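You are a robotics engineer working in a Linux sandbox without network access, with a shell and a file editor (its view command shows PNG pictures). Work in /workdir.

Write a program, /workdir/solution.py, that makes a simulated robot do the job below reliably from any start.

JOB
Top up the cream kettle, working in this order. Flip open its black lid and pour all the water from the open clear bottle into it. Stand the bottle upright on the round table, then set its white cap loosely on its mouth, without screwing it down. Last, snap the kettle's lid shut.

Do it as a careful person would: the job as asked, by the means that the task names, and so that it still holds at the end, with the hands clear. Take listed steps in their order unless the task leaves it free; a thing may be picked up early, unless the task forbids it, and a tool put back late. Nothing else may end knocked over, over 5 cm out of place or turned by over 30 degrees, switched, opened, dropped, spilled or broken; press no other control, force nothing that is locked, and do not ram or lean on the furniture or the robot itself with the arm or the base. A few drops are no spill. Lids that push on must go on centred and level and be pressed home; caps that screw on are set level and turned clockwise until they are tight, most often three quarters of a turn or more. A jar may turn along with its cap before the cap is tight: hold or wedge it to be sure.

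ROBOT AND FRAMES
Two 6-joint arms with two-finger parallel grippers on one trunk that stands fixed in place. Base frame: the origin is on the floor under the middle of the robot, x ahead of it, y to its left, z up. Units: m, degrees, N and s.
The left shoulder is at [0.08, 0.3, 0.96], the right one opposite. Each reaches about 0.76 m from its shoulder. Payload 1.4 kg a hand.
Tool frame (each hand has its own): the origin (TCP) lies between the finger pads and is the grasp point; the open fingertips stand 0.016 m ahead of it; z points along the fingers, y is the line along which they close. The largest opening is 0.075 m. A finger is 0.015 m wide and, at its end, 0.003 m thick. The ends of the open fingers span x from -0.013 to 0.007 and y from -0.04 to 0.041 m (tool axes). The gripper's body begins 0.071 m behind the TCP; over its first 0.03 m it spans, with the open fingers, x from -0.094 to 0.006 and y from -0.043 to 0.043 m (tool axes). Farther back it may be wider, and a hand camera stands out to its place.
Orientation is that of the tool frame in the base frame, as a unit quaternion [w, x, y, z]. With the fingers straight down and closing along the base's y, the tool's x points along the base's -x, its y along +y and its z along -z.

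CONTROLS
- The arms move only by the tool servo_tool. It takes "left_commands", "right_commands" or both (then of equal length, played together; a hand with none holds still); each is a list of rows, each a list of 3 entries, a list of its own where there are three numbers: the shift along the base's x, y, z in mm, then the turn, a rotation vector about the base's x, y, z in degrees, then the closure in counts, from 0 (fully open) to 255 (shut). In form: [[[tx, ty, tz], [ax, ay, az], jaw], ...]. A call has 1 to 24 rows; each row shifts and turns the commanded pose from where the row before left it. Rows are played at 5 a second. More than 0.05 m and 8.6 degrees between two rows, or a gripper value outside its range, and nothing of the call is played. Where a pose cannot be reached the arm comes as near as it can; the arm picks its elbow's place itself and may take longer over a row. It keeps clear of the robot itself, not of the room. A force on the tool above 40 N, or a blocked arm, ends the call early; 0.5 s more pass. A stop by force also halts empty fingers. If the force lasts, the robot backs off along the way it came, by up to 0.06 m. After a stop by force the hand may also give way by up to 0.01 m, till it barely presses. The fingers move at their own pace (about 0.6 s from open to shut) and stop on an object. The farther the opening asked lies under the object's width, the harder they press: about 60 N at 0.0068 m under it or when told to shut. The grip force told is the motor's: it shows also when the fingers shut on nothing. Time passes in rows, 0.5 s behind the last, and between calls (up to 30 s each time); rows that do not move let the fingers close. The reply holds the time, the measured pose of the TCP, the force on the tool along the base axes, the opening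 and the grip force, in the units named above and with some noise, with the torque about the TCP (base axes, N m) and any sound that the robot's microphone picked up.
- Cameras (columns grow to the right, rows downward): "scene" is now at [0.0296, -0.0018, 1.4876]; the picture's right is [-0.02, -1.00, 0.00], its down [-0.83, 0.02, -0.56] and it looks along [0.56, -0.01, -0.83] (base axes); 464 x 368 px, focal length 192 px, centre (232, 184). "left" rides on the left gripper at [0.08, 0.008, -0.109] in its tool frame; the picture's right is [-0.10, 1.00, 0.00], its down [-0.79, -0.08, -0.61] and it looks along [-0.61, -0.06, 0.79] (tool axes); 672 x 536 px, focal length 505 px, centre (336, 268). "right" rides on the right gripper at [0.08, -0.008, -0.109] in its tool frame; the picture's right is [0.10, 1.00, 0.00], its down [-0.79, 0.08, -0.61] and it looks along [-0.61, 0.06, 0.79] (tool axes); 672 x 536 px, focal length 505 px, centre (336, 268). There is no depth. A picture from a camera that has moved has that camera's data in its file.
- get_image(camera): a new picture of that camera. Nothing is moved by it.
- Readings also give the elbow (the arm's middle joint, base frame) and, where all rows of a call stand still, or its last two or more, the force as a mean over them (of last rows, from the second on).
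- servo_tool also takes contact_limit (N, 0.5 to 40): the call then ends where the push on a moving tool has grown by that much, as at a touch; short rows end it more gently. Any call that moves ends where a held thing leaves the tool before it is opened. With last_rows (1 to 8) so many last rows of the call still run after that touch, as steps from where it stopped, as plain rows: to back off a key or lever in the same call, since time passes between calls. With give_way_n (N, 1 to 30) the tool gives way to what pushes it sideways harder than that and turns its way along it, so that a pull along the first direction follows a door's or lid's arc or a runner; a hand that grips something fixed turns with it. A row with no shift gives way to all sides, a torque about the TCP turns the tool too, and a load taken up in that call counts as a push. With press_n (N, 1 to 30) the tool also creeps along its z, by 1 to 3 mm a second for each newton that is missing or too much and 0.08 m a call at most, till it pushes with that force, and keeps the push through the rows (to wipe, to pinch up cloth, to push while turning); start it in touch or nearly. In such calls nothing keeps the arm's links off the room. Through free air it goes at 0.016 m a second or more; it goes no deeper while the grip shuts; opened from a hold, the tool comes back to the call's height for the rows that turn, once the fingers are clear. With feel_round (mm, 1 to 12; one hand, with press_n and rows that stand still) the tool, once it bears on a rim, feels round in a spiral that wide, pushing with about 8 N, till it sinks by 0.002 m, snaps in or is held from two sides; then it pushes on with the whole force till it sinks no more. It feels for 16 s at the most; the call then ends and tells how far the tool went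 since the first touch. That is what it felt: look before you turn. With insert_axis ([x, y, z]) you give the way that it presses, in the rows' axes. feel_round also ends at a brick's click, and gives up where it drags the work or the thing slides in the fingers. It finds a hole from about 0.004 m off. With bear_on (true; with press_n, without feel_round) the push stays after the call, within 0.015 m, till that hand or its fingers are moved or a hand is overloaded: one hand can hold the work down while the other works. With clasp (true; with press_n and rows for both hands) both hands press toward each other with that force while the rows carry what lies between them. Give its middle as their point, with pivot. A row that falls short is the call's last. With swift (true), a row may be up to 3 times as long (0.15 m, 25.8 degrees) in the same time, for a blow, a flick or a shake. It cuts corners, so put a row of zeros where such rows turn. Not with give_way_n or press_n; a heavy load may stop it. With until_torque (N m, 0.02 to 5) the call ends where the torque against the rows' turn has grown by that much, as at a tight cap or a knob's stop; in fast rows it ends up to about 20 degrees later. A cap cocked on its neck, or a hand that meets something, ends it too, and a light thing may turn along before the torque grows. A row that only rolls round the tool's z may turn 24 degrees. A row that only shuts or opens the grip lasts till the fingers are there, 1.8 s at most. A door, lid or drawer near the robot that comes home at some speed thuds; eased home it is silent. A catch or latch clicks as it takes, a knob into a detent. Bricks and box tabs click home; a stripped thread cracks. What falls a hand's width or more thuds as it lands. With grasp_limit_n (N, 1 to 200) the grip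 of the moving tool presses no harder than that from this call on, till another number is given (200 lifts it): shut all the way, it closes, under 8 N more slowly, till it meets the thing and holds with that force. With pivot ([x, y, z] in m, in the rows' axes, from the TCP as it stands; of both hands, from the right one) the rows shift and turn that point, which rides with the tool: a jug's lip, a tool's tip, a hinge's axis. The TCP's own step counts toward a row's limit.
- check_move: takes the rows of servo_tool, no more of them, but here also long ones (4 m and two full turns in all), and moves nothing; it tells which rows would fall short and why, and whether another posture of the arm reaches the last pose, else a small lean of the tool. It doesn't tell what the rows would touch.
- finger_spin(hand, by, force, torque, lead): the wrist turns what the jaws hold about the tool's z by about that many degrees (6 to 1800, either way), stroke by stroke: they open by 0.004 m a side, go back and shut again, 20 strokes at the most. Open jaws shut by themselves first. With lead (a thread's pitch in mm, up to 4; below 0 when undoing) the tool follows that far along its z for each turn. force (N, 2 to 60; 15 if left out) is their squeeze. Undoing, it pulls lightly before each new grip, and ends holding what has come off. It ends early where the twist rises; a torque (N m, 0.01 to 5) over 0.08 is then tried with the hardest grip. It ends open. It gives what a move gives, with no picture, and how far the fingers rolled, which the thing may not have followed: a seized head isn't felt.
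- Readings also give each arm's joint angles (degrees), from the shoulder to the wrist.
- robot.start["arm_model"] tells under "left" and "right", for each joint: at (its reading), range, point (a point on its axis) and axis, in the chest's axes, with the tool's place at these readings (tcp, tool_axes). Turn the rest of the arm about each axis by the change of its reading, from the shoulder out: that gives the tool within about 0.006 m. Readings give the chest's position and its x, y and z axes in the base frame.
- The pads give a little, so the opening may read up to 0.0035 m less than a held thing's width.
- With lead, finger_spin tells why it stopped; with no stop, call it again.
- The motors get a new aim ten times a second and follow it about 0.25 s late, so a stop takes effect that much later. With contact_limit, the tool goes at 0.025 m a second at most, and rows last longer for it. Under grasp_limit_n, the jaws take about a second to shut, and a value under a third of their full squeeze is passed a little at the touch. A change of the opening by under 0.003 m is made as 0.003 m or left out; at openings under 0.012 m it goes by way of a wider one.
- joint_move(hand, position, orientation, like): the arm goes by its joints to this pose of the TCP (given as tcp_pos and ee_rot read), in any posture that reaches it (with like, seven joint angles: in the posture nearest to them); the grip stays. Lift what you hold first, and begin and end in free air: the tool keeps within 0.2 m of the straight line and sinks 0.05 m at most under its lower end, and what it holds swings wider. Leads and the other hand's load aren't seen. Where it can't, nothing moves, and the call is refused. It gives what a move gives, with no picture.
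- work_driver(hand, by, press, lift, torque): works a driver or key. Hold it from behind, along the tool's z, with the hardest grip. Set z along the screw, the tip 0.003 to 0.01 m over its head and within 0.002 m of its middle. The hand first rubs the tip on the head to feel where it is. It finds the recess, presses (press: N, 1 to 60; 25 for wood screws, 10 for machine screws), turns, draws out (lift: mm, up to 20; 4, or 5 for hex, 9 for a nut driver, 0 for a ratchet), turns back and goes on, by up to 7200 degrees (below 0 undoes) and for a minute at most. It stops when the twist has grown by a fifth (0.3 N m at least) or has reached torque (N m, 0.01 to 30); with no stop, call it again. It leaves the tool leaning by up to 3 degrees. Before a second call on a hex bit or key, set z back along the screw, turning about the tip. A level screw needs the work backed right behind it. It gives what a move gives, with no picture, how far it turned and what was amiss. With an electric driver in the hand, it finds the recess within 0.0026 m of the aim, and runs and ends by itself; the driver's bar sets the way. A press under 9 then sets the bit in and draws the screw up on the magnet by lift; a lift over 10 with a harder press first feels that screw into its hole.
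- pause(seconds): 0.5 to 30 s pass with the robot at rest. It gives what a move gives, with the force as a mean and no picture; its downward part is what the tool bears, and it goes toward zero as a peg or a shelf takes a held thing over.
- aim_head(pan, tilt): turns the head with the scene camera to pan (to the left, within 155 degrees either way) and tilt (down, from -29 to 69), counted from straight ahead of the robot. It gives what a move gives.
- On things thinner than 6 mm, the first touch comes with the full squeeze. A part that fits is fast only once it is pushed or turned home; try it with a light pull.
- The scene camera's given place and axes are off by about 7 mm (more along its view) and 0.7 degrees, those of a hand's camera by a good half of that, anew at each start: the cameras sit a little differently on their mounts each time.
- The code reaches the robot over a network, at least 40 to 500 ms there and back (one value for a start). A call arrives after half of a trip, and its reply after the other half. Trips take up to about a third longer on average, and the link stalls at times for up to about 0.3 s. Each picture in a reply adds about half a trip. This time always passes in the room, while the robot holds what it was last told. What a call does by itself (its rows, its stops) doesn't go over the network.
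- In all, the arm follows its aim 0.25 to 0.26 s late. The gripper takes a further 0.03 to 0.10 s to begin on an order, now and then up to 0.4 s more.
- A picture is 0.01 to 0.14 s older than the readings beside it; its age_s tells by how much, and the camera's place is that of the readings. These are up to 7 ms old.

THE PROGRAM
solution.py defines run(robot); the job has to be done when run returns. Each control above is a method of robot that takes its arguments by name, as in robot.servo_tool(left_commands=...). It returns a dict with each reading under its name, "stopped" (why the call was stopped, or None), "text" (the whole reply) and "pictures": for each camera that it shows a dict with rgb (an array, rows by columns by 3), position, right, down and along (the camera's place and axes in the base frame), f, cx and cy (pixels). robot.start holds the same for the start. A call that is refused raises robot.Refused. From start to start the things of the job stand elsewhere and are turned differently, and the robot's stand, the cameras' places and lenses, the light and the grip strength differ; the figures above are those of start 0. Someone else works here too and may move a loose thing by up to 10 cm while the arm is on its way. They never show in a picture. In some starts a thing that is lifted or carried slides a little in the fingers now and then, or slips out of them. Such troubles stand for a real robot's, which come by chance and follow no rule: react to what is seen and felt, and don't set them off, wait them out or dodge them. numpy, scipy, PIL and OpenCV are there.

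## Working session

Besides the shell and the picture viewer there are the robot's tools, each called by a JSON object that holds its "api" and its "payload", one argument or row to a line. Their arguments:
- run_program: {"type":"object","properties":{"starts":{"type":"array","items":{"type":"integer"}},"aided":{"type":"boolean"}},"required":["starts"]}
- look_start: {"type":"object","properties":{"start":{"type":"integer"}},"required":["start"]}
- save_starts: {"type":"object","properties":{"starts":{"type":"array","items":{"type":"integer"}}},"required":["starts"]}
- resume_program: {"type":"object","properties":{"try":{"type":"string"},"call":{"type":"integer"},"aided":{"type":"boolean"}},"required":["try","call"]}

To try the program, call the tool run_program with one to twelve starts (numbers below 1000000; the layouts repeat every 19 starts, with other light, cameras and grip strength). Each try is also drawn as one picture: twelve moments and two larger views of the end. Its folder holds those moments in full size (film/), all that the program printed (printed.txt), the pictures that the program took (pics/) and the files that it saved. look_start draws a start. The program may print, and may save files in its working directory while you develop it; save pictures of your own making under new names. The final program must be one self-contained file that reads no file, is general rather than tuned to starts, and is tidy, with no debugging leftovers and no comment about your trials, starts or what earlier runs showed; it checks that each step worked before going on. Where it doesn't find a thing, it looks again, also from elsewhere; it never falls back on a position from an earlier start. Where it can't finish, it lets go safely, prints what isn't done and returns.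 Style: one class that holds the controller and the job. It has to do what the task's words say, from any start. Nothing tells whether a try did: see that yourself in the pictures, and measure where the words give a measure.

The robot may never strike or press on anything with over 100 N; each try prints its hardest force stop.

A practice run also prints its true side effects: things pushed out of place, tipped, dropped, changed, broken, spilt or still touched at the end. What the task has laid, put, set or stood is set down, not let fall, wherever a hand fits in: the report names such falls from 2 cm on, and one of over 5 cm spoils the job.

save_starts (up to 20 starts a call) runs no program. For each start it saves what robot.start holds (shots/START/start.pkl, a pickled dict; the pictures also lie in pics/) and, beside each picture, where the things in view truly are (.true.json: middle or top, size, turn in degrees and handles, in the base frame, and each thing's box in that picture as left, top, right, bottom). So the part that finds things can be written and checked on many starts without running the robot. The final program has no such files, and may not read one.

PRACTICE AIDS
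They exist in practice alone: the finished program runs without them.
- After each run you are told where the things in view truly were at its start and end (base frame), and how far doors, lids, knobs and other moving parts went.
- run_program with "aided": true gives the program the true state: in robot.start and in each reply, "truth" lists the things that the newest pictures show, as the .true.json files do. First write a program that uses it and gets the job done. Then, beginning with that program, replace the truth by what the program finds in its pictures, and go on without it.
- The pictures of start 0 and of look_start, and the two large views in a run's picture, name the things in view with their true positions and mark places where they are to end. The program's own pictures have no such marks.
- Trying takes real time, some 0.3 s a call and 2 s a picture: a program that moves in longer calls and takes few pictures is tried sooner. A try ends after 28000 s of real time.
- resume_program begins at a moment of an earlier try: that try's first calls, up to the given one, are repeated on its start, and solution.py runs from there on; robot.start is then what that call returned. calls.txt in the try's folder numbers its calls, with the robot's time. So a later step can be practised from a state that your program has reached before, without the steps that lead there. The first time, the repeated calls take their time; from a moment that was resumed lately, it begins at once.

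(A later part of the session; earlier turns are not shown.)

View /workdir/pics/all_scene.png

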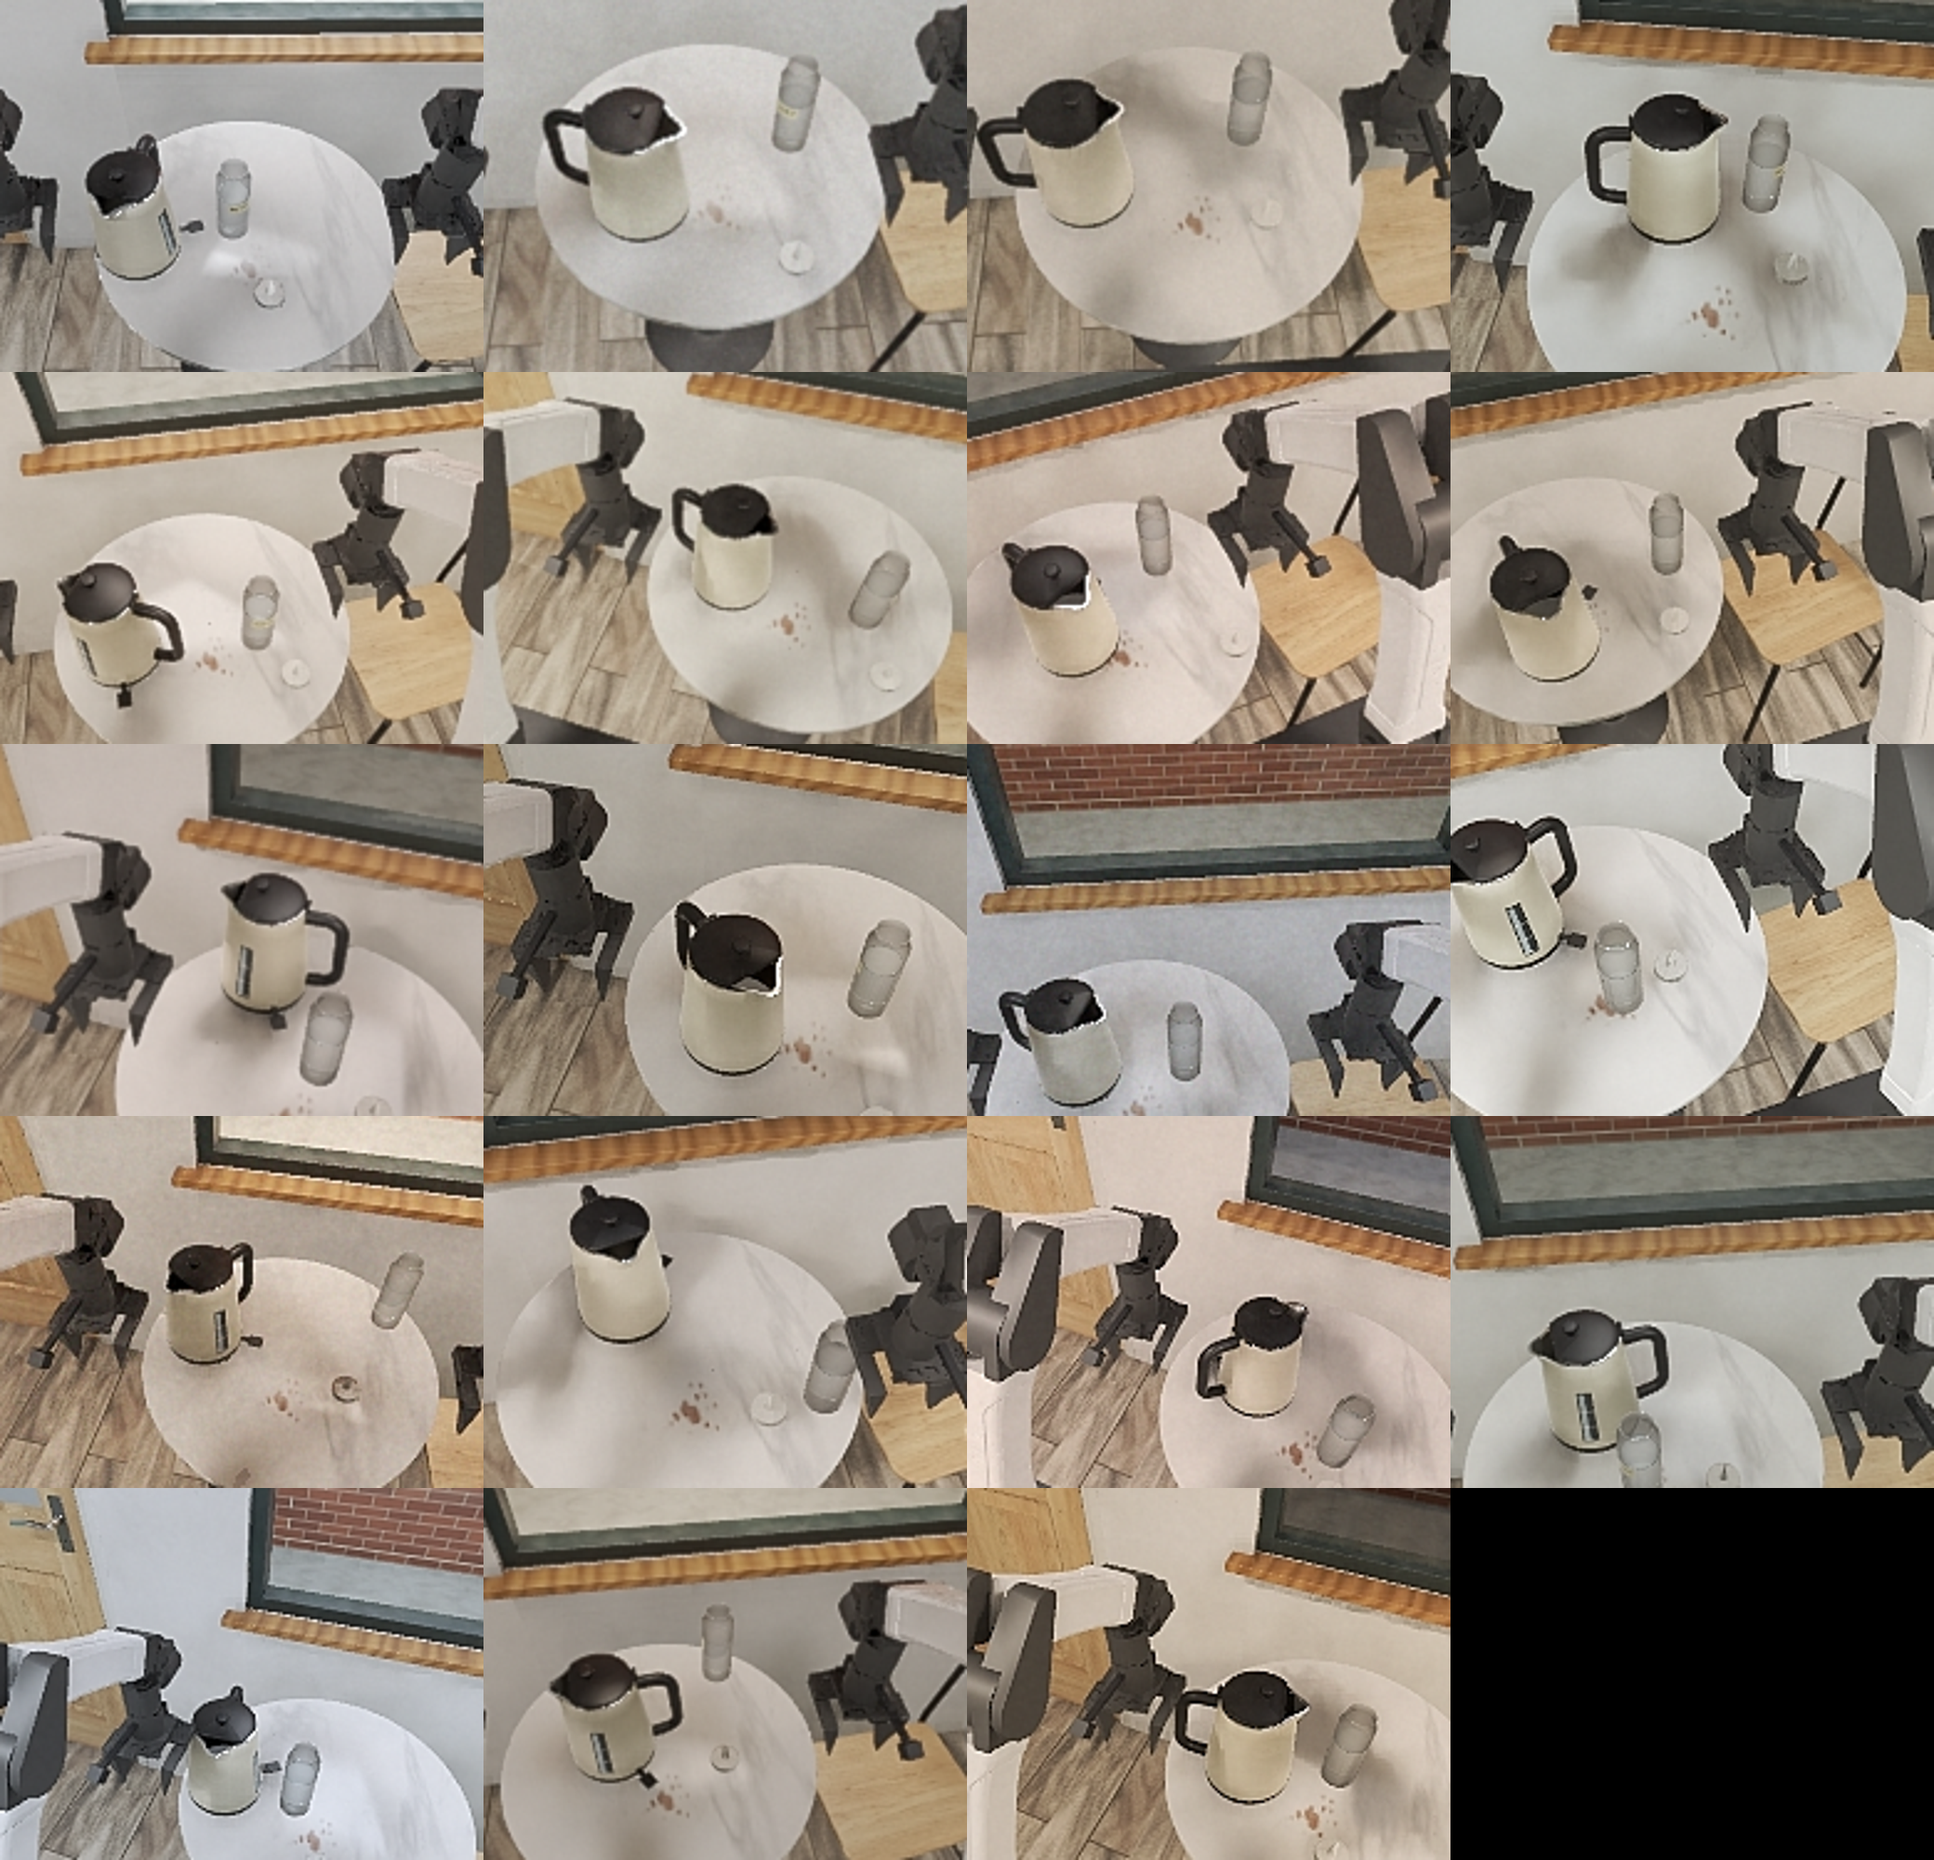

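```bash
cd /workdir; mkdir -p dev; cat > dev/am.py <<'E'
import pickle,numpy as np
from scipy.spatial.transform import Rotation as Rot
np.set_printoptions(precision=4,suppress=True,linewidth=160)
def fk(m,q):
    R=np.eye(3);t=np.zeros(3);pts=[];axs=[]
    for i in range(7):
        p=np.array(m['point'][i]);a=np.array(m['axis'][i])
        pts.append(R@p+t);axs.append(R@a)
        if i==2: continue
        a=a/np.linalg.norm(a)
        r=Rot.from_rotvec(a*np.radians(q[i]-m['at'][i])).as_matrix()
        t=t+R@(p-r@p);R=R@r
    return R@np.array(m['tcp'])+t,R@np.array(m['tool_axes']).T,np.array(pts),np.array(axs)
for s in (0,1,5):
    d=pickle.load(open(f'/workdir/shots/{s}/start.pkl','rb'))
    for h in ('left','right'):
        m=d['arm_model'][h]
        p,R,pts,axs=fk(m,[0,0,0,90,0,90,0])
        print(s,h,p);print(R.T.ravel());print(pts[[0,1,3,4,5,6]].ravel());print(axs[[0,1,3,4,5,6]].ravel())
E
python3 dev/am.py
```

```text
0 left [0.5654 0.3    0.28  ]
[-0.0001 -0.     -1.      0.      1.     -0.0001  1.     -0.     -0.0001]
[ 0.06    0.3    -0.0409  0.08    0.3     0.      0.08    0.2999  0.264   0.325   0.2999  0.324   0.399   0.3     0.3635  0.4343  0.3     0.324 ]
[ 0.      0.     -1.      0.0001  1.      0.      0.0001  1.     -0.      0.0001  1.     -0.      0.0001 -0.      1.     -1.      0.      0.0001]
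0 right [ 0.5653 -0.3     0.2801]
[ 0.     -0.     -1.      0.0001  1.     -0.      1.     -0.      0.    ]
[ 0.06   -0.3    -0.0409  0.08   -0.3     0.      0.08   -0.3     0.264   0.325  -0.3     0.324   0.399  -0.3     0.3635  0.4343 -0.3     0.3241]
[ 0.  0.  1.  0.  1.  0.  0.  1.  0.  0.  1.  0.  0. -0. -1.  1. -0.  0.]
1 left [0.5653 0.2999 0.2799]
[-0.     -0.0001 -1.     -0.      1.     -0.0001  1.      0.     -0.    ]
[ 0.06    0.3    -0.0409  0.08    0.3     0.      0.0801  0.3     0.264   0.3251  0.3     0.324   0.3991  0.3     0.3635  0.4344  0.2999  0.3239]
[ 0.      0.     -1.      0.0001  1.      0.      0.0001  1.      0.      0.0001  1.      0.      0.     -0.      1.     -1.     -0.      0.    ]
1 right [ 0.5654 -0.3001  0.2799]
[-0.     -0.0001 -1.      0.0001  1.     -0.0001  1.     -0.0001 -0.0001]
[ 0.06   -0.3    -0.0409  0.08   -0.3     0.      0.08   -0.3     0.2639  0.325  -0.3     0.324   0.3991 -0.3     0.3635  0.4343 -0.3001  0.324 ]
[ 0.      0.      1.      0.0001  1.      0.      0.0001  1.     -0.      0.0001  1.     -0.     -0.0001  0.     -1.      1.     -0.0001 -0.0001]
5 left [0.5653 0.3    0.28  ]
[ 0.     -0.0001 -1.      0.      1.     -0.0001  1.     -0.0001  0.0001]
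[ 0.06    0.3    -0.0409  0.08    0.3     0.      0.08    0.3     0.264   0.325   0.3     0.324   0.399   0.3     0.3635  0.4343  0.3     0.324 ]
[ 0.      0.     -1.     -0.      1.      0.     -0.      1.      0.     -0.      1.      0.     -0.     -0.      1.     -1.      0.0001 -0.0001]
5 right [ 0.5653 -0.3     0.28  ]
[-0.0001 -0.     -1.     -0.0001  1.      0.      1.      0.0001 -0.0001]
[ 0.06   -0.3    -0.0409  0.08   -0.3     0.      0.08   -0.3     0.264   0.325  -0.2999  0.324   0.3991 -0.3     0.3635  0.4343 -0.2999  0.3241]
[ 0.      0.      1.     -0.0001  1.      0.     -0.0001  1.      0.     -0.0001  1.      0.     -0.0001 -0.     -1.      1.      0.0001 -0.0001]
```

```bash
cd /workdir; cat > dev/kin.py <<'E'
import numpy as np
from scipy.spatial.transform import Rotation as Rot
np.set_printoptions(precision=4,suppress=True,linewidth=160)
SIDE={'left':1.0,'right':-1.0}
L1=0.264; L2=np.hypot(0.245,0.06); A2=np.arctan2(0.06,0.245); L3=0.074; L4=0.1664; OFF=0.044
def rot(axis,deg):
    a=np.asarray(axis,float); return Rot.from_rotvec(a/np.linalg.norm(a)*np.radians(deg)).as_matrix()
X,Y,Z=np.eye(3)
R0=np.array([[0,0,1.],[0,1,0],[-1,0,0]])
def tool(yaw,pitch,roll=0.):
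    return rot(Z,yaw)@rot(Y,pitch)@rot(X,roll)@R0
def quat2R(q): return Rot.from_quat([q[1],q[2],q[3],q[0]]).as_matrix()
def R2quat(R):
    q=Rot.from_matrix(R).as_quat(); return [float(q[3]),float(q[0]),float(q[1]),float(q[2])]
# own joint convention: yaw(+left), shoulder, elbow, pitch, wyaw(+left), roll(+about z tool)
def fk(h,q):
    b=np.array([0.06,0.3*SIDE[h],0.96]);R=rot(Z,q[0]);s=b+R@[0.02,0,0]
    R=R@rot(Y,q[1]);e=s+R@[0,0,L1]
    R=R@rot(Y,q[2]-90);w=e+R@[0.245,0,0.06]
    R=R@rot(Y,q[3]);W=w+R@[L3,0,0]
    R=R@rot(Z,q[4])@rot(X,q[5])@R0
    return W+R@[OFF,0,L4],R,(s,e,w,W)
def from_reading(h,a):
    s=SIDE[h]; return np.array([-s*a[0],a[1],a[3],a[4],s*(a[5]-90),-s*a[6]])
def lims(h):
    s=SIDE[h]; y=sorted([148*s,-173*s])
    return np.array([y,[-88,118],[2,175],[-88,88],[-88,88],[-118,118]],float)
def ik(h,p,R):
    p=np.asarray(p,float);R=np.asarray(R,float)
    W=p-L4*R[...,2]-OFF*R[...,0]-np.array([0.06,0.3*SIDE[h],0.96])
    q0=np.arctan2(W[...,1],W[...,0]);c,s=np.cos(q0),np.sin(q0)
    def loc(v): return c*v[...,0]+s*v[...,1],-s*v[...,0]+c*v[...,1],v[...,2]
    zx,zy,zz=loc(R[...,2]);xx,xy,xz=loc(R[...,0]);yx,yy,yz=loc(R[...,1])
    P=np.arctan2(-zz,zx);q4=np.arcsin(np.clip(zy,-1,1))
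    ux,uz=np.sin(P),np.cos(P)
    q5=np.arctan2(yx*ux+yz*uz,-(xx*ux+xz*uz))
    r=np.hypot(W[...,0],W[...,1])-0.02-L3*np.cos(P);z=W[...,2]+L3*np.sin(P)
    d=np.hypot(r,z);ce=(d*d-L1*L1-L2*L2)/(2*L1*L2);e=np.arccos(np.clip(ce,-1,1))
    q1=np.arctan2(r,z)-np.arctan2(L2*np.sin(e),L1+L2*np.cos(e))
    q2=e+A2;q3=P-q1-(q2-np.pi/2);q3=(q3+np.pi)%(2*np.pi)-np.pi
    q=np.degrees(np.stack([q0,q1,q2,q3,q4,q5],-1));L=lims(h)
    m=np.minimum(q-L[:,0],L[:,1]-q).min(-1)
    m=np.minimum(m,(L1+L2-d)*1000)
    return q,m
if __name__=='__main__':
    import pickle
    d=pickle.load(open('/workdir/shots/0/start.pkl','rb'))
    for h in SIDE:
        q=from_reading(h,d[h+'_joint angles']);p,R,_=fk(h,q);print(p,d[h+'_tcp_pos'],R2quat(R),d[h+'_ee_rot'],q,ik(h,p,R))
        q=np.array([20,30,70,-20,40,60.]);p,R,_=fk(h,q);print(ik(h,p,R))
    for z in (0.73,0.82,0.93,1.0):
        print('z',z)
        for r in (0.3,0.35,0.4,0.45,0.5,0.55,0.6,0.65,0.7,0.75):
            ok=[p for p in range(-30,130,2) if ik('left',[0.06+r,0.3,z],tool(0,p))[1]>6]
            print('  r',r,ok[:1],ok[-1:])
E
python3 dev/kin.py
```

```text
[0.3983 0.2976 0.8857] [0.3983, 0.2979, 0.8861] [0.0034906394529567912, 0.005245052357218522, 0.9999767252637458, -0.002617974937721581] [0.004, 0.004, 1.0, -0.003] [-0.3 26.6 93.2 59.8 -0.3  0.3] (array([-0.3, 26.6, 93.2, 59.8, -0.3,  0.3]), np.float64(28.200000000000003))
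(array([ 20.,  30.,  70., -20.,  40.,  60.]), np.float64(48.00000000000002))
[ 0.3969 -0.3032  0.8839] [0.3973, -0.303, 0.8843] [-2.1323043467840258e-05, -0.000872659198664289, 0.9999935268883596, -0.0034905862874911224] [0.001, -0.001, 1.0, -0.003] [-0.3 26.8 93.4 59.8 -0.4 -0.4] (array([-0.3, 26.8, 93.4, 59.8, -0.4, -0.4]), np.float64(28.200000000000003))
(array([ 20.,  30.,  70., -20.,  40.,  60.]), np.float64(48.00000000000001))
z 0.73
  r 0.3 [38] [128]
  r 0.35 [32] [118]
  r 0.4 [28] [110]
  r 0.45 [22] [98]
  r 0.5 [16] [86]
  r 0.55 [10] [74]
  r 0.6 [4] [62]
  r 0.65 [-6] [50]
  r 0.7 [-16] [34]
  r 0.75 [] []
z 0.82
  r 0.3 [36] [120]
  r 0.35 [22] [112]
  r 0.4 [18] [104]
  r 0.45 [14] [94]
  r 0.5 [10] [84]
  r 0.55 [4] [72]
  r 0.6 [-2] [60]
  r 0.65 [-10] [48]
  r 0.7 [-22] [34]
  r 0.75 [-12] [14]
z 0.93
  r 0.3 [20] [104]
  r 0.35 [10] [98]
  r 0.4 [2] [92]
  r 0.45 [0] [84]
  r 0.5 [-2] [74]
  r 0.55 [-6] [64]
  r 0.6 [-10] [52]
  r 0.65 [-16] [42]
  r 0.7 [-26] [30]
  r 0.75 [-28] [12]
z 1.0
  r 0.3 [6] [88]
  r 0.35 [-2] [86]
  r 0.4 [-8] [80]
  r 0.45 [-8] [74]
  r 0.5 [-10] [66]
  r 0.55 [-14] [56]
  r 0.6 [-18] [46]
  r 0.65 [-24] [36]
  r 0.7 [-30] [22]
  r 0.75 [-30] [6]
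```

```bash
cd /workdir; cat > dev/base.py <<'E'
import pickle,os,time
class Ex:
    def __init__(s,robot):
        s.r=robot;s.last=robot.start;s.n=0;s.log=[]
        s.cmd={h:(np.array(s.last[h+'_tcp_pos']),quat2R(s.last[h+'_ee_rot'])) for h in SIDE}
        s.jaw={h:0 for h in SIDE}
    def pose(s,h): return np.array(s.last[h+'_tcp_pos']),quat2R(s.last[h+'_ee_rot'])
    def play(s,h,poses,jaw=None,**kw):
        if jaw is not None: s.jaw[h]=jaw
        rows=[];p0,R0_=s.cmd[h]
        for p,R in poses:
            rows.append([((p-p0)*1000).tolist(),np.degrees(Rot.from_matrix(R@R0_.T).as_rotvec()).tolist(),s.jaw[h]]);p0,R0_=p,R
        for i in range(0,len(rows),24):
            s.last=s.r.servo_tool(**{h+'_commands':rows[i:i+24]},**kw)
            if s.last['stopped']: print('STOP',s.last['stopped']);s.cmd[h]=s.pose(h);return False
        s.cmd[h]=(p0,R0_);s.rep(h);return True
    def rep(s,h):
        p,R=s.pose(h);pc,Rc=s.cmd[h]
        print(h,'t',s.last['clock'],'p',p,'err mm',(p-pc)*1000,'deg',np.degrees(Rot.from_matrix(R@Rc.T).as_rotvec()),'F',s.last[h+'_ft_force'],'w',s.last[h+'_width'],s.last[h+'_grip_force'])
    def line(s,h,p,R=None,step=0.03,deg=6,**kw):
        p0,Ra=s.cmd[h];p=np.array(p,float);R=Ra if R is None else R
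        v=Rot.from_matrix(R@Ra.T).as_rotvec();n=max(1,int(np.ceil(max(np.linalg.norm(p-p0)/step,np.degrees(np.linalg.norm(v))/deg))))
        return s.play(h,[(p0+(p-p0)*t,Rot.from_rotvec(v*t).as_matrix()@Ra) for t in np.arange(1,n+1)/n],**kw)
    def snap(s,cam,tag=''):
        r=s.r.get_image(camera=cam);s.last=r
        s.log.append((tag,cam,dict(r)));return r
    def save(s): pickle.dump(s.log,open('log.pkl','wb'))
def aim(h,target,yaw,pitch,dist,roll=0,row=200):
    R=tool(yaw,pitch,roll);c=np.array([0.08,0.008*SIDE[h],-0.109])
    al=np.array([-0.61,-0.06*SIDE[h],0.79]);dn=np.array([-0.79,-0.08*SIDE[h],-0.61])
    v=al+dn*(row-268)/505;v/=np.linalg.norm(v)
    return np.array(target)-R@(c+v*dist),R
E
cat > dev/e1.py <<'E'
def run(robot):
    print(os.getcwd(),os.listdir('.'),os.path.exists('/workdir/dev'))
    e=Ex(robot);T={t['name']:t for t in robot.start['truth']} if isinstance(robot.start['truth'],list) else robot.start['truth']
    print(T)
    K=np.array([0.533,0.156,0.919]);B=np.array([0.57,-0.023,0.85]);C=np.array([0.42,-0.086,0.74])
    e.line('left',[0.36,0.30,1.03],tool(0,75));print(e.last['text'],e.last.keys(),e.last['pictures'].keys())
    e.line('right',[0.36,-0.30,1.0],tool(0,75))
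    for yaw,pitch,d,row in [(-20,75,0.27,160),(-50,65,0.25,160),(-50,45,0.25,160),(-20,45,0.25,160),(-20,60,0.33,160)]:
        p,R=aim('left',K,yaw,pitch,d,row=row);print(p,ik('left',p,R))
        e.line('left',p,R);r=e.snap('left');print(r['text']) if yaw==-20 and pitch==75 else 0
    e.line('left',[0.36,0.35,1.03],tool(0,75))
    for tg,yaw,pitch,d,row in [(B,30,70,0.3,160),(B,30,45,0.27,200),(B,30,30,0.25,250),(C,30,70,0.27,160),(C,30,60,0.21,160),(C,30,45,0.21,160)]:
        p,R=aim('right',tg,yaw,pitch,d,row=row);print(p,ik('right',p,R))
        e.line('right',p,R);e.snap('right')
    e.snap('scene')
    e.save()
E
cat dev/kin.py | sed '/^if __name__/,$d' > dev/kin0.py; cat dev/kin0.py dev/base.py dev/e1.py > solution.py
cd dev; python3 - <<'E'
exec(open('kin0.py').read());exec(open('base.py').read())
K=np.array([0.533,0.156,0.919]);B=np.array([0.57,-0.023,0.85]);C=np.array([0.42,-0.086,0.74])
for yaw,pitch,d,row in [(-20,75,0.27,160),(-50,65,0.25,160),(-50,45,0.25,160),(-20,45,0.25,160),(-20,60,0.33,160)]:
    p,R=aim('left',K,yaw,pitch,d,row=row);print(p,ik('left',p,R))
for tg,yaw,pitch,d,row in [(B,30,70,0.3,160),(B,30,45,0.27,200),(B,30,30,0.25,250),(C,30,70,0.27,160),(C,30,60,0.21,160),(C,30,45,0.21,160)]:
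    p,R=aim('right',tg,yaw,pitch,d,row=row);print(p,ik('right',p,R))
E
```

```text
[0.4683 0.1831 1.0392] (array([-15.9716,  37.0582,  40.2998,  87.6774,  -1.0418,   3.8916]), np.float64(0.3225889343969044))
[0.4871 0.2146 1.0126] (array([ -8.657 ,  27.5733,  62.9426,  70.1895, -16.2105,  38.5695]), np.float64(17.810540908293888))
[0.4694 0.2357 0.9815] (array([  0.3255,   9.4242, 100.6724,  37.3481, -32.9733,  40.4471]), np.float64(50.65187318430931))
[0.438  0.1932 0.9815] (array([-14.5805,  -3.1522, 116.2514,  22.0291,  -3.8293,   3.8379]), np.float64(58.74855747095137))
[0.3957 0.2122 1.0509] (array([-13.8593,  -0.093 ,  90.7579,  59.4776,  -3.066 ,   5.3231]), np.float64(28.52236556620499))
[ 0.4842 -0.0778  0.9846] (array([27.5623, 41.5635, 46.5414, 71.9118,  0.8335, -2.2909]), np.float64(16.08824199939312))
[ 0.4627 -0.0909  0.8993] (array([ 26.8331,  15.3973, 115.2611,   4.3854,   2.2387,  -2.2404]), np.float64(59.73893732145346))
[ 0.4744 -0.0854  0.8403] (array([ 26.4422,  24.4386, 132.4181, -36.8089,   3.0806,  -1.7806]), np.float64(42.58186943130963))
[ 0.3521 -0.129   0.8537] (array([ 30.3537,  12.5635, 120.3971,  27.0398,  -0.121 ,   0.3324]), np.float64(54.60288174045397))
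[ 0.3777 -0.1114  0.8041] (array([ 30.7971,  19.0057, 128.7734,   2.2232,  -0.3985,   0.6903]), np.float64(46.22656906568528))
[ 0.3648 -0.1188  0.7892] (array([ 30.9648,  16.8652, 148.7251, -30.5863,  -0.6822,   0.6822]), np.float64(26.27490161858094))
```

{"api": "run_program", "payload": {
  "starts": [0],
  "aided": true
}}

```text
start 0: the program ran to its end; ended at 23 s after 26 calls; force stops 0; side effects: none; picture: runs/003_start0/film.png
truly, at the start (base frame, m): kettle lid middle [0.533, 0.156, 0.919], turned to -0.0 degrees (shut 0.0, open 82.0); berry squeeze bottle middle [0.57, -0.023, 0.807], turned -56.0 degrees; kettle middle [0.56, 0.148, 0.818], turned -14.0 degrees; second bistro table top top [0.58, -0.05, 0.72], turned 0.0 degrees; berry squeeze bottle cap middle [0.42, -0.086, 0.745], turned 0.0 degrees; kettle switch middle [0.56, 0.049, 0.742], turned to -0.0 degrees (shut 0.0, open 14.0)
truly, at the end (base frame, m): kettle lid middle [0.533, 0.156, 0.919], turned to -0.0 degrees (shut 0.0, open 82.0); berry squeeze bottle middle [0.57, -0.023, 0.807], turned -56.0 degrees; kettle middle [0.56, 0.148, 0.818], turned -14.0 degrees; second bistro table top top [0.58, -0.05, 0.72], turned 0.0 degrees; berry squeeze bottle cap middle [0.42, -0.086, 0.745], turned 0.0 degrees; kettle switch middle [0.56, 0.049, 0.742], turned to -0.0 degrees (shut 0.0, open 14.0)
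truly, parts that move: kettle lid turns from 0 (shut) to 82 (open) degrees: -0 at the start, -0 to -0 on the way, -0 at the end; kettle switch turns from 0 (shut) to 14 (open) degrees: -0 at the start, -0 to -0 on the way, -0 at the end
.0768] F [9.9, -2.3, 5.1] w 0.075 0.1
[0.4694 0.2357 0.9815] (array([  0.3255,   9.4242, 100.6724,  37.3481, -32.9733,  40.4471]), np.float64(50.65187318430931))
left t 8.4 p [0.469  0.2347 0.9794] err mm [-0.3753 -1.0087 -2.0524] deg [ 0.4236  0.5648 -0.1527] F [5.5, 0.6, 2.3] w 0.075 0.0
[0.438  0.1932 0.9815] (array([-14.5805,  -3.1522, 116.2514,  22.0291,  -3.8293,   3.8379]), np.float64(58.74855747095137))
left t 10.3 p [0.4389 0.1955 0.9799] err mm [ 0.855   2.2826 -1.5524] deg [ 0.2208  0.5804 -0.1415] F [6.8, -1.1, 1.9] w 0.075 0.1
[0.3957 0.2122 1.0509] (array([-13.8593,  -0.093 ,  90.7579,  59.4776,  -3.066 ,   5.3231]), np.float64(28.52236556620499))
left t 11.6 p [0.3937 0.2114 1.0493] err mm [-1.9724 -0.8142 -1.5681] deg [-0.2076 -0.2084  0.1639] F [-2.5, -0.8, -0.6] w 0.075 0.2
left t 13.3 p [0.3598 0.3491 1.0305] err mm [-0.2 -0.9  0.5] deg [-0.2272 -0.5149 -0.0299] F [-5.1, -2.0, -3.1] w 0.075 0.1
[ 0.4842 -0.0778  0.9846] (array([27.5623, 41.5635, 46.5414, 71.9118,  0.8335, -2.2909]), np.float64(16.08824199939312))
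right t 15.7 p [ 0.4843 -0.0804  0.9872] err mm [ 0.0811 -2.5676  2.5588] deg [ 0.1212 -0.3342 -0.808 ] F [-11.1, -6.9, -5.4] w 0.075 0.0
[ 0.4627 -0.0909  0.8993] (array([ 26.8331,  15.3973, 115.2611,   4.3854,   2.2387,  -2.2404]), np.float64(59.73893732145346))
right t 17.4 p [ 0.4608 -0.0903  0.895 ] err mm [-1.9344  0.6134 -4.2706] deg [-0.2015  0.6829 -0.2682] F [5.4, 4.0, -0.7] w 0.075 0.0
[ 0.4744 -0.0854  0.8403] (array([ 26.4422,  24.4386, 132.4181, -36.8089,   3.0806,  -1.7806]), np.float64(42.58186943130963))
right t 18.7 p [ 0.4741 -0.0837  0.845 ] err mm [-0.3227  1.7353  4.7136] deg [ 0.0989 -0.2729 -0.1236] F [-2.4, -1.5, 4.0] w 0.075 0.0
[ 0.3521 -0.129   0.8537] (array([ 30.3537,  12.5635, 120.3971,  27.0398,  -0.121 ,   0.3324]), np.float64(54.60288174045397))
right t 20.8 p [ 0.3493 -0.132   0.8496] err mm [-2.8359 -2.9665 -4.0706] deg [-0.1381  0.5312  0.0159] F [-1.8, -1.8, -3.9] w 0.075 0.0
[ 0.3777 -0.1114  0.8041] (array([ 30.7971,  19.0057, 128.7734,   2.2232,  -0.3985,   0.6903]), np.float64(46.22656906568528))
right t 21.9 p [ 0.3773 -0.1128  0.8104] err mm [-0.3759 -1.4208  6.2646] deg [ 0.2516 -0.1929  0.1782] F [-2.3, -1.4, 2.2] w 0.075 0.0
[ 0.3648 -0.1188  0.7892] (array([ 30.9648,  16.8652, 148.7251, -30.5863,  -0.6822,   0.6822]), np.float64(26.27490161858094))
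right t 23.2 p [ 0.3661 -0.1187  0.7891] err mm [ 1.3436  0.1382 -0.079 ] deg [-0.1925  0.3108 -0.0702] F [1.2, 0.8, -0.2] w 0.075 0.1
```

```bash
cd /workdir; ls -R runs/003_start0 | head -70; head -c 5000 runs/003_start0/printed.txt; cat runs/003_start0/calls.txt | cut -c1-150 | head
```

```text
runs/003_start0:
calls.txt
film
film.png
log.pkl
pics
printed.txt
solution.py

runs/003_start0/film:
00_0s.png
01_5s.png
02_5s.png
03_10s.png
04_10s.png
05_16s.png
06_16s.png
07_21s.png
08_21s.png
09_23s.png
10_23s.png
11_23s.png

runs/003_start0/pics:
000_left.json
000_left.png
000_right.json
000_right.png
000_scene.json
000_scene.png
004_left.json
004_left.png
007_left.json
007_left.png
009_left.json
009_left.png
012_left.json
012_left.png
014_left.json
014_left.png
018_right.json
018_right.png
020_right.json
020_right.png
022_right.json
022_right.png
025_right.json
025_right.png
027_right.json
027_right.png
029_right.json
029_right.png
030_scene.json
030_scene.png
/workdir/runs/003_start0 ['.link', 'solution.py', 'printed.txt', 'pics'] True
{'kettle lid': {'name': 'kettle lid', 'centre': [0.533, 0.156, 0.919], 'handles': [[0.518, 0.159, 0.942]], 'moves': 'turns', 'axis': [0.25, 0.97, 0.0], 'pivot': [0.59, 0.141, 0.919], 'now': -0.0, 'shut_open': [0.0, 82.0]}, 'berry squeeze bottle': {'name': 'berry squeeze bottle', 'centre': [0.57, -0.023, 0.807], 'size': [0.062, 0.062, 0.175], 'yaw': -56.0, 'tilt': 0, 'foot_top_z': [0.72, 0.895]}, 'kettle': {'name': 'kettle', 'centre': [0.56, 0.148, 0.818], 'size': [0.219, 0.156, 0.196], 'yaw': -14.0, 'tilt': 0, 'foot_top_z': [0.72, 0.916], 'handles': [[0.651, 0.125, 0.833]]}, 'second bistro table top': {'name': 'second bistro table top', 'top': [0.58, -0.05, 0.72], 'size': [0.404, 0.404], 'yaw': 0.0}, 'berry squeeze bottle cap': {'name':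 'berry squeeze bottle cap', 'centre': [0.42, -0.086, 0.745], 'size': [0.055, 0.054, 0.05], 'yaw': 0.0, 'tilt': 0, 'foot_top_z': [0.72, 0.77]}, 'kettle switch': {'name': 'kettle switch', 'centre': [0.56, 0.049, 0.742], 'handles': [[0.561, 0.044, 0.746]], 'moves': 'turns', 'axis': [0.96, 0.27, 0.0], 'pivot': [0.549, 0.086, 0.742], 'now': -0.0, 'shut_open': [0.0, 14.0]}}
left t 1.6 p [0.3612 0.3001 1.0265] err mm [ 1.2  0.1 -3.5] deg [ 0.1286  0.6362 -0.0987] F [-1.0, 0.1, -2.4] w 0.075 0.0
clock: 1.6
left_tcp_pos: [0.3612, 0.3001, 1.0265]
left_ee_rot: [0.125, 0.001, 0.992, 0.001]
left_ft_force: [-1.0, 0.1, -2.4]
left_ft_torque: [0.03, -0.05, -0.07]
left_width: 0.075
left_grip_force: 0.0
left_joint angles: [0.0, 3.5, 0.0, 89.6, 72.5, 90.1, -0.1]
left_elbow: [0.096, 0.3, 1.2229]
right_tcp_pos: [0.3973, -0.3033, 0.8843]
right_ee_rot: [0.001, 0.0, 1.0, -0.003]
right_ft_force: [0.8, -0.5, 0.1]
right_ft_torque: [-0.03, 0.0, 0.02]
right_width: 0.075
right_grip_force: 0.0
right_joint angles: [-0.3, 26.8, 0.0, 93.4, 59.8, 90.4, -0.4]
right_elbow: [0.1988, -0.3013, 1.1962]
left joints allow a turn about the tool's z of: [120.0, -120.0]
chest position: [-0.0001, 0.0002, 0.96]
chest axes: [[1.0, 0.0, 0.0], [0.0, 1.0, 0.0], [0.0, 0.0, 1.0]]
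head pan, tilt: [-1.3, 56.0] dict_keys(['stopped', 'text', 'clock', 'left_tcp_pos', 'left_ee_rot', 'left_ft_force', 'left_ft_torque', 'left_width', 'left_grip_force', 'left_joint angles', 'left_elbow', 'right_tcp_pos', 'right_ee_rot', 'right_ft_force', 'right_ft_torque', 'right_width', 'right_grip_force', 'right_joint angles', 'right_elbow', "left joints allow a turn about the tool's z of", 'chest position', 'chest axes', 'head pan, tilt', 'truth', 'pictures']) dict_keys([])
right t 3.2 p [ 0.3583 -0.3006  0.9985] err mm [-1.7 -0.6 -1.5] deg [-0.1286  0.4089  0.0986] F [5.2, -2.0, 0.9] w 0.075 0.0
[0.4683 0.1831 1.0392] (array([-15.9716,  37.0582,  40.2998,  87.6774,  -1.0418,   3.8916]), np.float64(0.3225889343969044))
left t 5.0 p [0.4695 0.1826 1.0405] err mm [ 1.2091 -0.5024  1.2643] deg [ 0.0656 -0.5316  0.2706] F [-11.2, 3.6, -7.1] w 0.075 0.1
taken
[0.4871 0.2146 1.0126] (array([ -8.657 ,  27.5733,  62.9426,  70.1895, -16.2105,  38.5695]), np.float64(17.810540908293888))
left t 6.9 p [0.4871 0.2128 1.0087] err mm [ 0.0424 -1.8357 -3.8576] deg [0.2942 0.806  0.0768] F [9.9, -2.3, 5.1] w 0.075 0.1
[0.4694 0.2357 0.9815] (array([  0.3255,   9.4242, 100.6724,  37.3481, -32.9733,  40.4471]), np.float64(50.65187318430931))
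left t 8.4 p [0.469  0.2347 0.9794] err mm [-0.3753 -1.0087 -2.0524] deg [ 0.4236  0.5648 -0.1527] F [5.5, 0.6, 2.3] w 0.075 0.0
[0.438  0.1932 0.9815] (array([-14.5805,  -3.1522, 116.2514,  22.0291,  -3.8293,   3.8379]), np.float64(58.74855747095137))
left t 10.3 p [0.4389 0.1955 0.9799] err mm [ 0.855   2.2826 -1.5524] deg [ 0.2208  0.5804 -0.1415] F [6.8, -1.1, 1.9] w 0.075 0.1
[0.3957 0.2122 1.0509] (array([-13.8593,  -0.093 ,  90.7579,  59.4776,  -3.066 ,   5.3231]), np.float64(28.52236556620499))
left t 11.6 p [0.3937 0.2114 1.0493] err mm [-1.9724 -0.8142 -1.5681] deg [-0.2076 -0.2084  0.1639] F [-2.5, -0.8, -0.6] w 0.075 0.2
left t 13.3 p [0.3598 0.3491 1.0305] err mm [-0.2 -0.9  0.5] deg [-0.2272 -0.5149 -0.0299] F [-5.1, -2.0, -3.1] w 0.075 0.1
[ 0.4842 -0.0778  0.9846] (array([27.5623, 41.5635, 46.5414, 71.9118,  0.8335, -2.2909]), np.float64(16.08824199939312))
right t 15.7 p [ 0.4843 -0.0804  0.9872] err mm [ 0.0811 -2.5676  2.5588] deg [ 0.1212 -0.3342 -0.808 ] F [-11.1, -6.9, -5.4] w 0.075 0.0
[ 0.4627 -0.0909  0.8993] (array([ 26.8331,  15.3973, 115.2611,   4.3854,   2.2387,  -2.2404]), np.float64(59.73893732145346))
right t 17.4 p [ 0.4608 -0.0903  0.895 ] err mm [-1.9344  0.6134 -4.2706] deg [-0.2015  0.6829 -0.2682] F [5.4, 4.0, -0.7] w 0.075 0.0
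[ 0.4744 -0.0854  0.8403] (array([ 26.4422,  24.4386, 132.4181, -36.8089,   3.0806,  -1.7806]), np.float64(42.58186943130963))
right t 18.7 p [ 0.4741 -0.0837  0.845 ] err mm [-0.3227  1.7353  4.7136] deg [ 0.0989 -0.2729 -0.1236] F [-2.4, -1.5, 4.0] w 0.075 0.0
[ 0.3521 -0.129   0.8537] (array([ 30.3537,  12.5635, 120.3971,  27.0398,  -0.121 ,   0.3324]), np.float64(54.60288174045397))
right t 21 1.6 s servo_tool
2 3.2 s servo_tool
3 5.0 s servo_tool
4 5.0 s get_image
5 6.9 s servo_tool
6 7.0 s get_image
7 8.4 s servo_tool
8 8.4 s get_image
9 10.3 s servo_tool
10 10.4 s get_image
```

View /workdir/runs/003_start0/film.png

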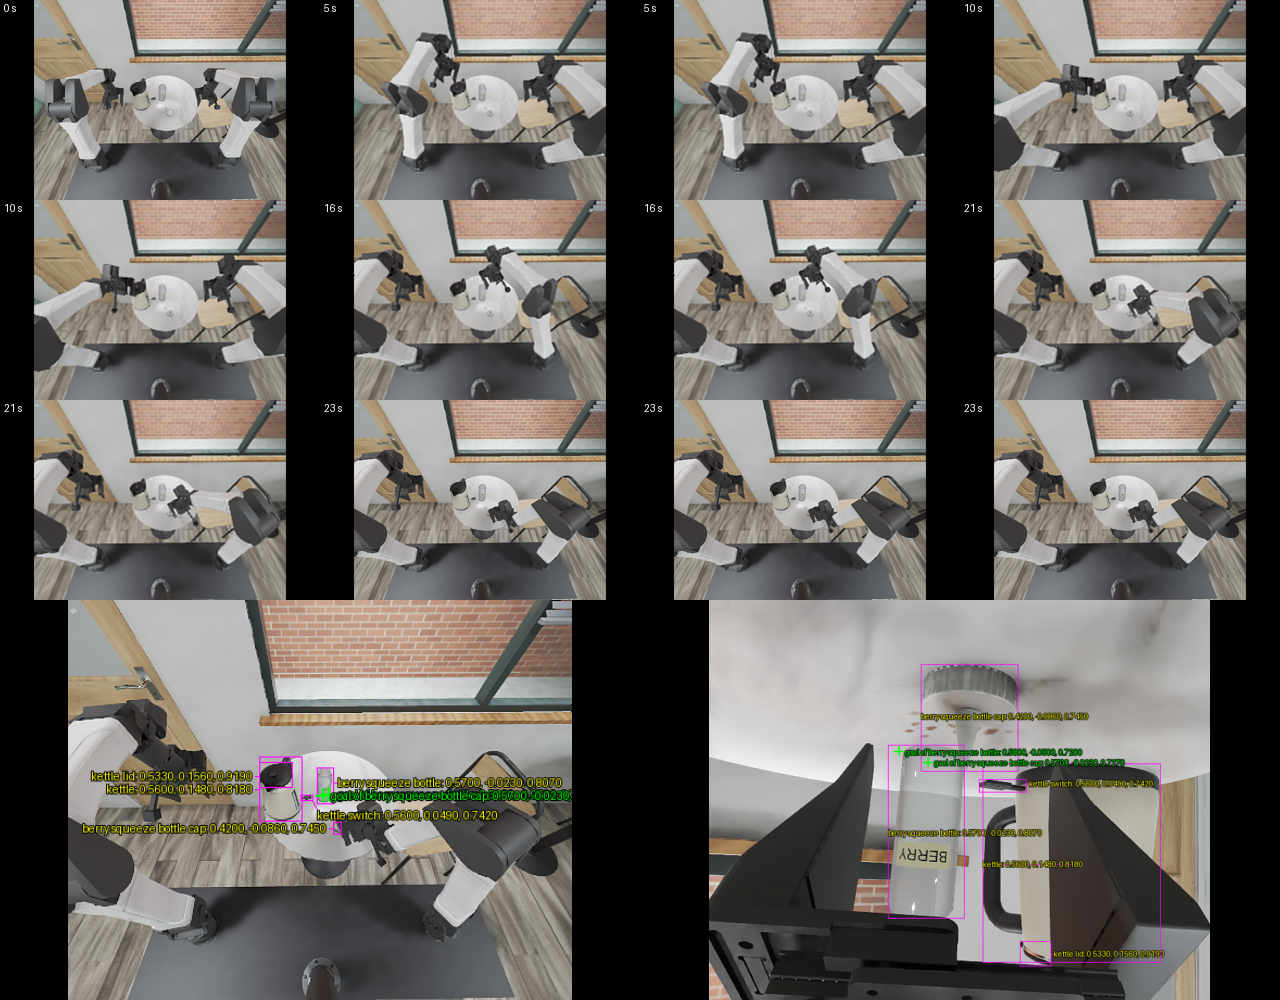

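```bash
cd /workdir; cat > dev/mos.py <<'E'
import sys,glob
from PIL import Image,ImageDraw
def mosaic(files,out,cols=3,scale=1.0,flip=True):
    w,h=int(672*scale),int(536*scale);rows=(len(files)+cols-1)//cols
    W=Image.new('RGB',(cols*w,rows*h))
    for i,f in enumerate(files):
        im=Image.open(f).convert('RGB')
        if flip and 'scene' not in f and 'film' not in f: im=im.rotate(180)
        im=im.resize((w,h),Image.BICUBIC);ImageDraw.Draw(im).text((4,4),f.split('/')[-1] if len(set(x.split('/')[1] for x in files))==1 else f.split('/')[1]+' '+f.split('/')[-1],fill=(255,0,0))
        W.paste(im,((i%cols)*w,(i//cols)*h))
    W.save(out)
if __name__=='__main__':
    mosaic(sys.argv[4:],sys.argv[1],int(sys.argv[2]),float(sys.argv[3]))
E
python3 dev/mos.py pics/a.png 3 1 runs/003_start0/pics/0{04,07,09,12,14}_left.png; python3 dev/mos.py pics/b.png 3 1 runs/003_start0/pics/0{18,20,22,25,27,29}_right.png
```

```text
(no output)
```

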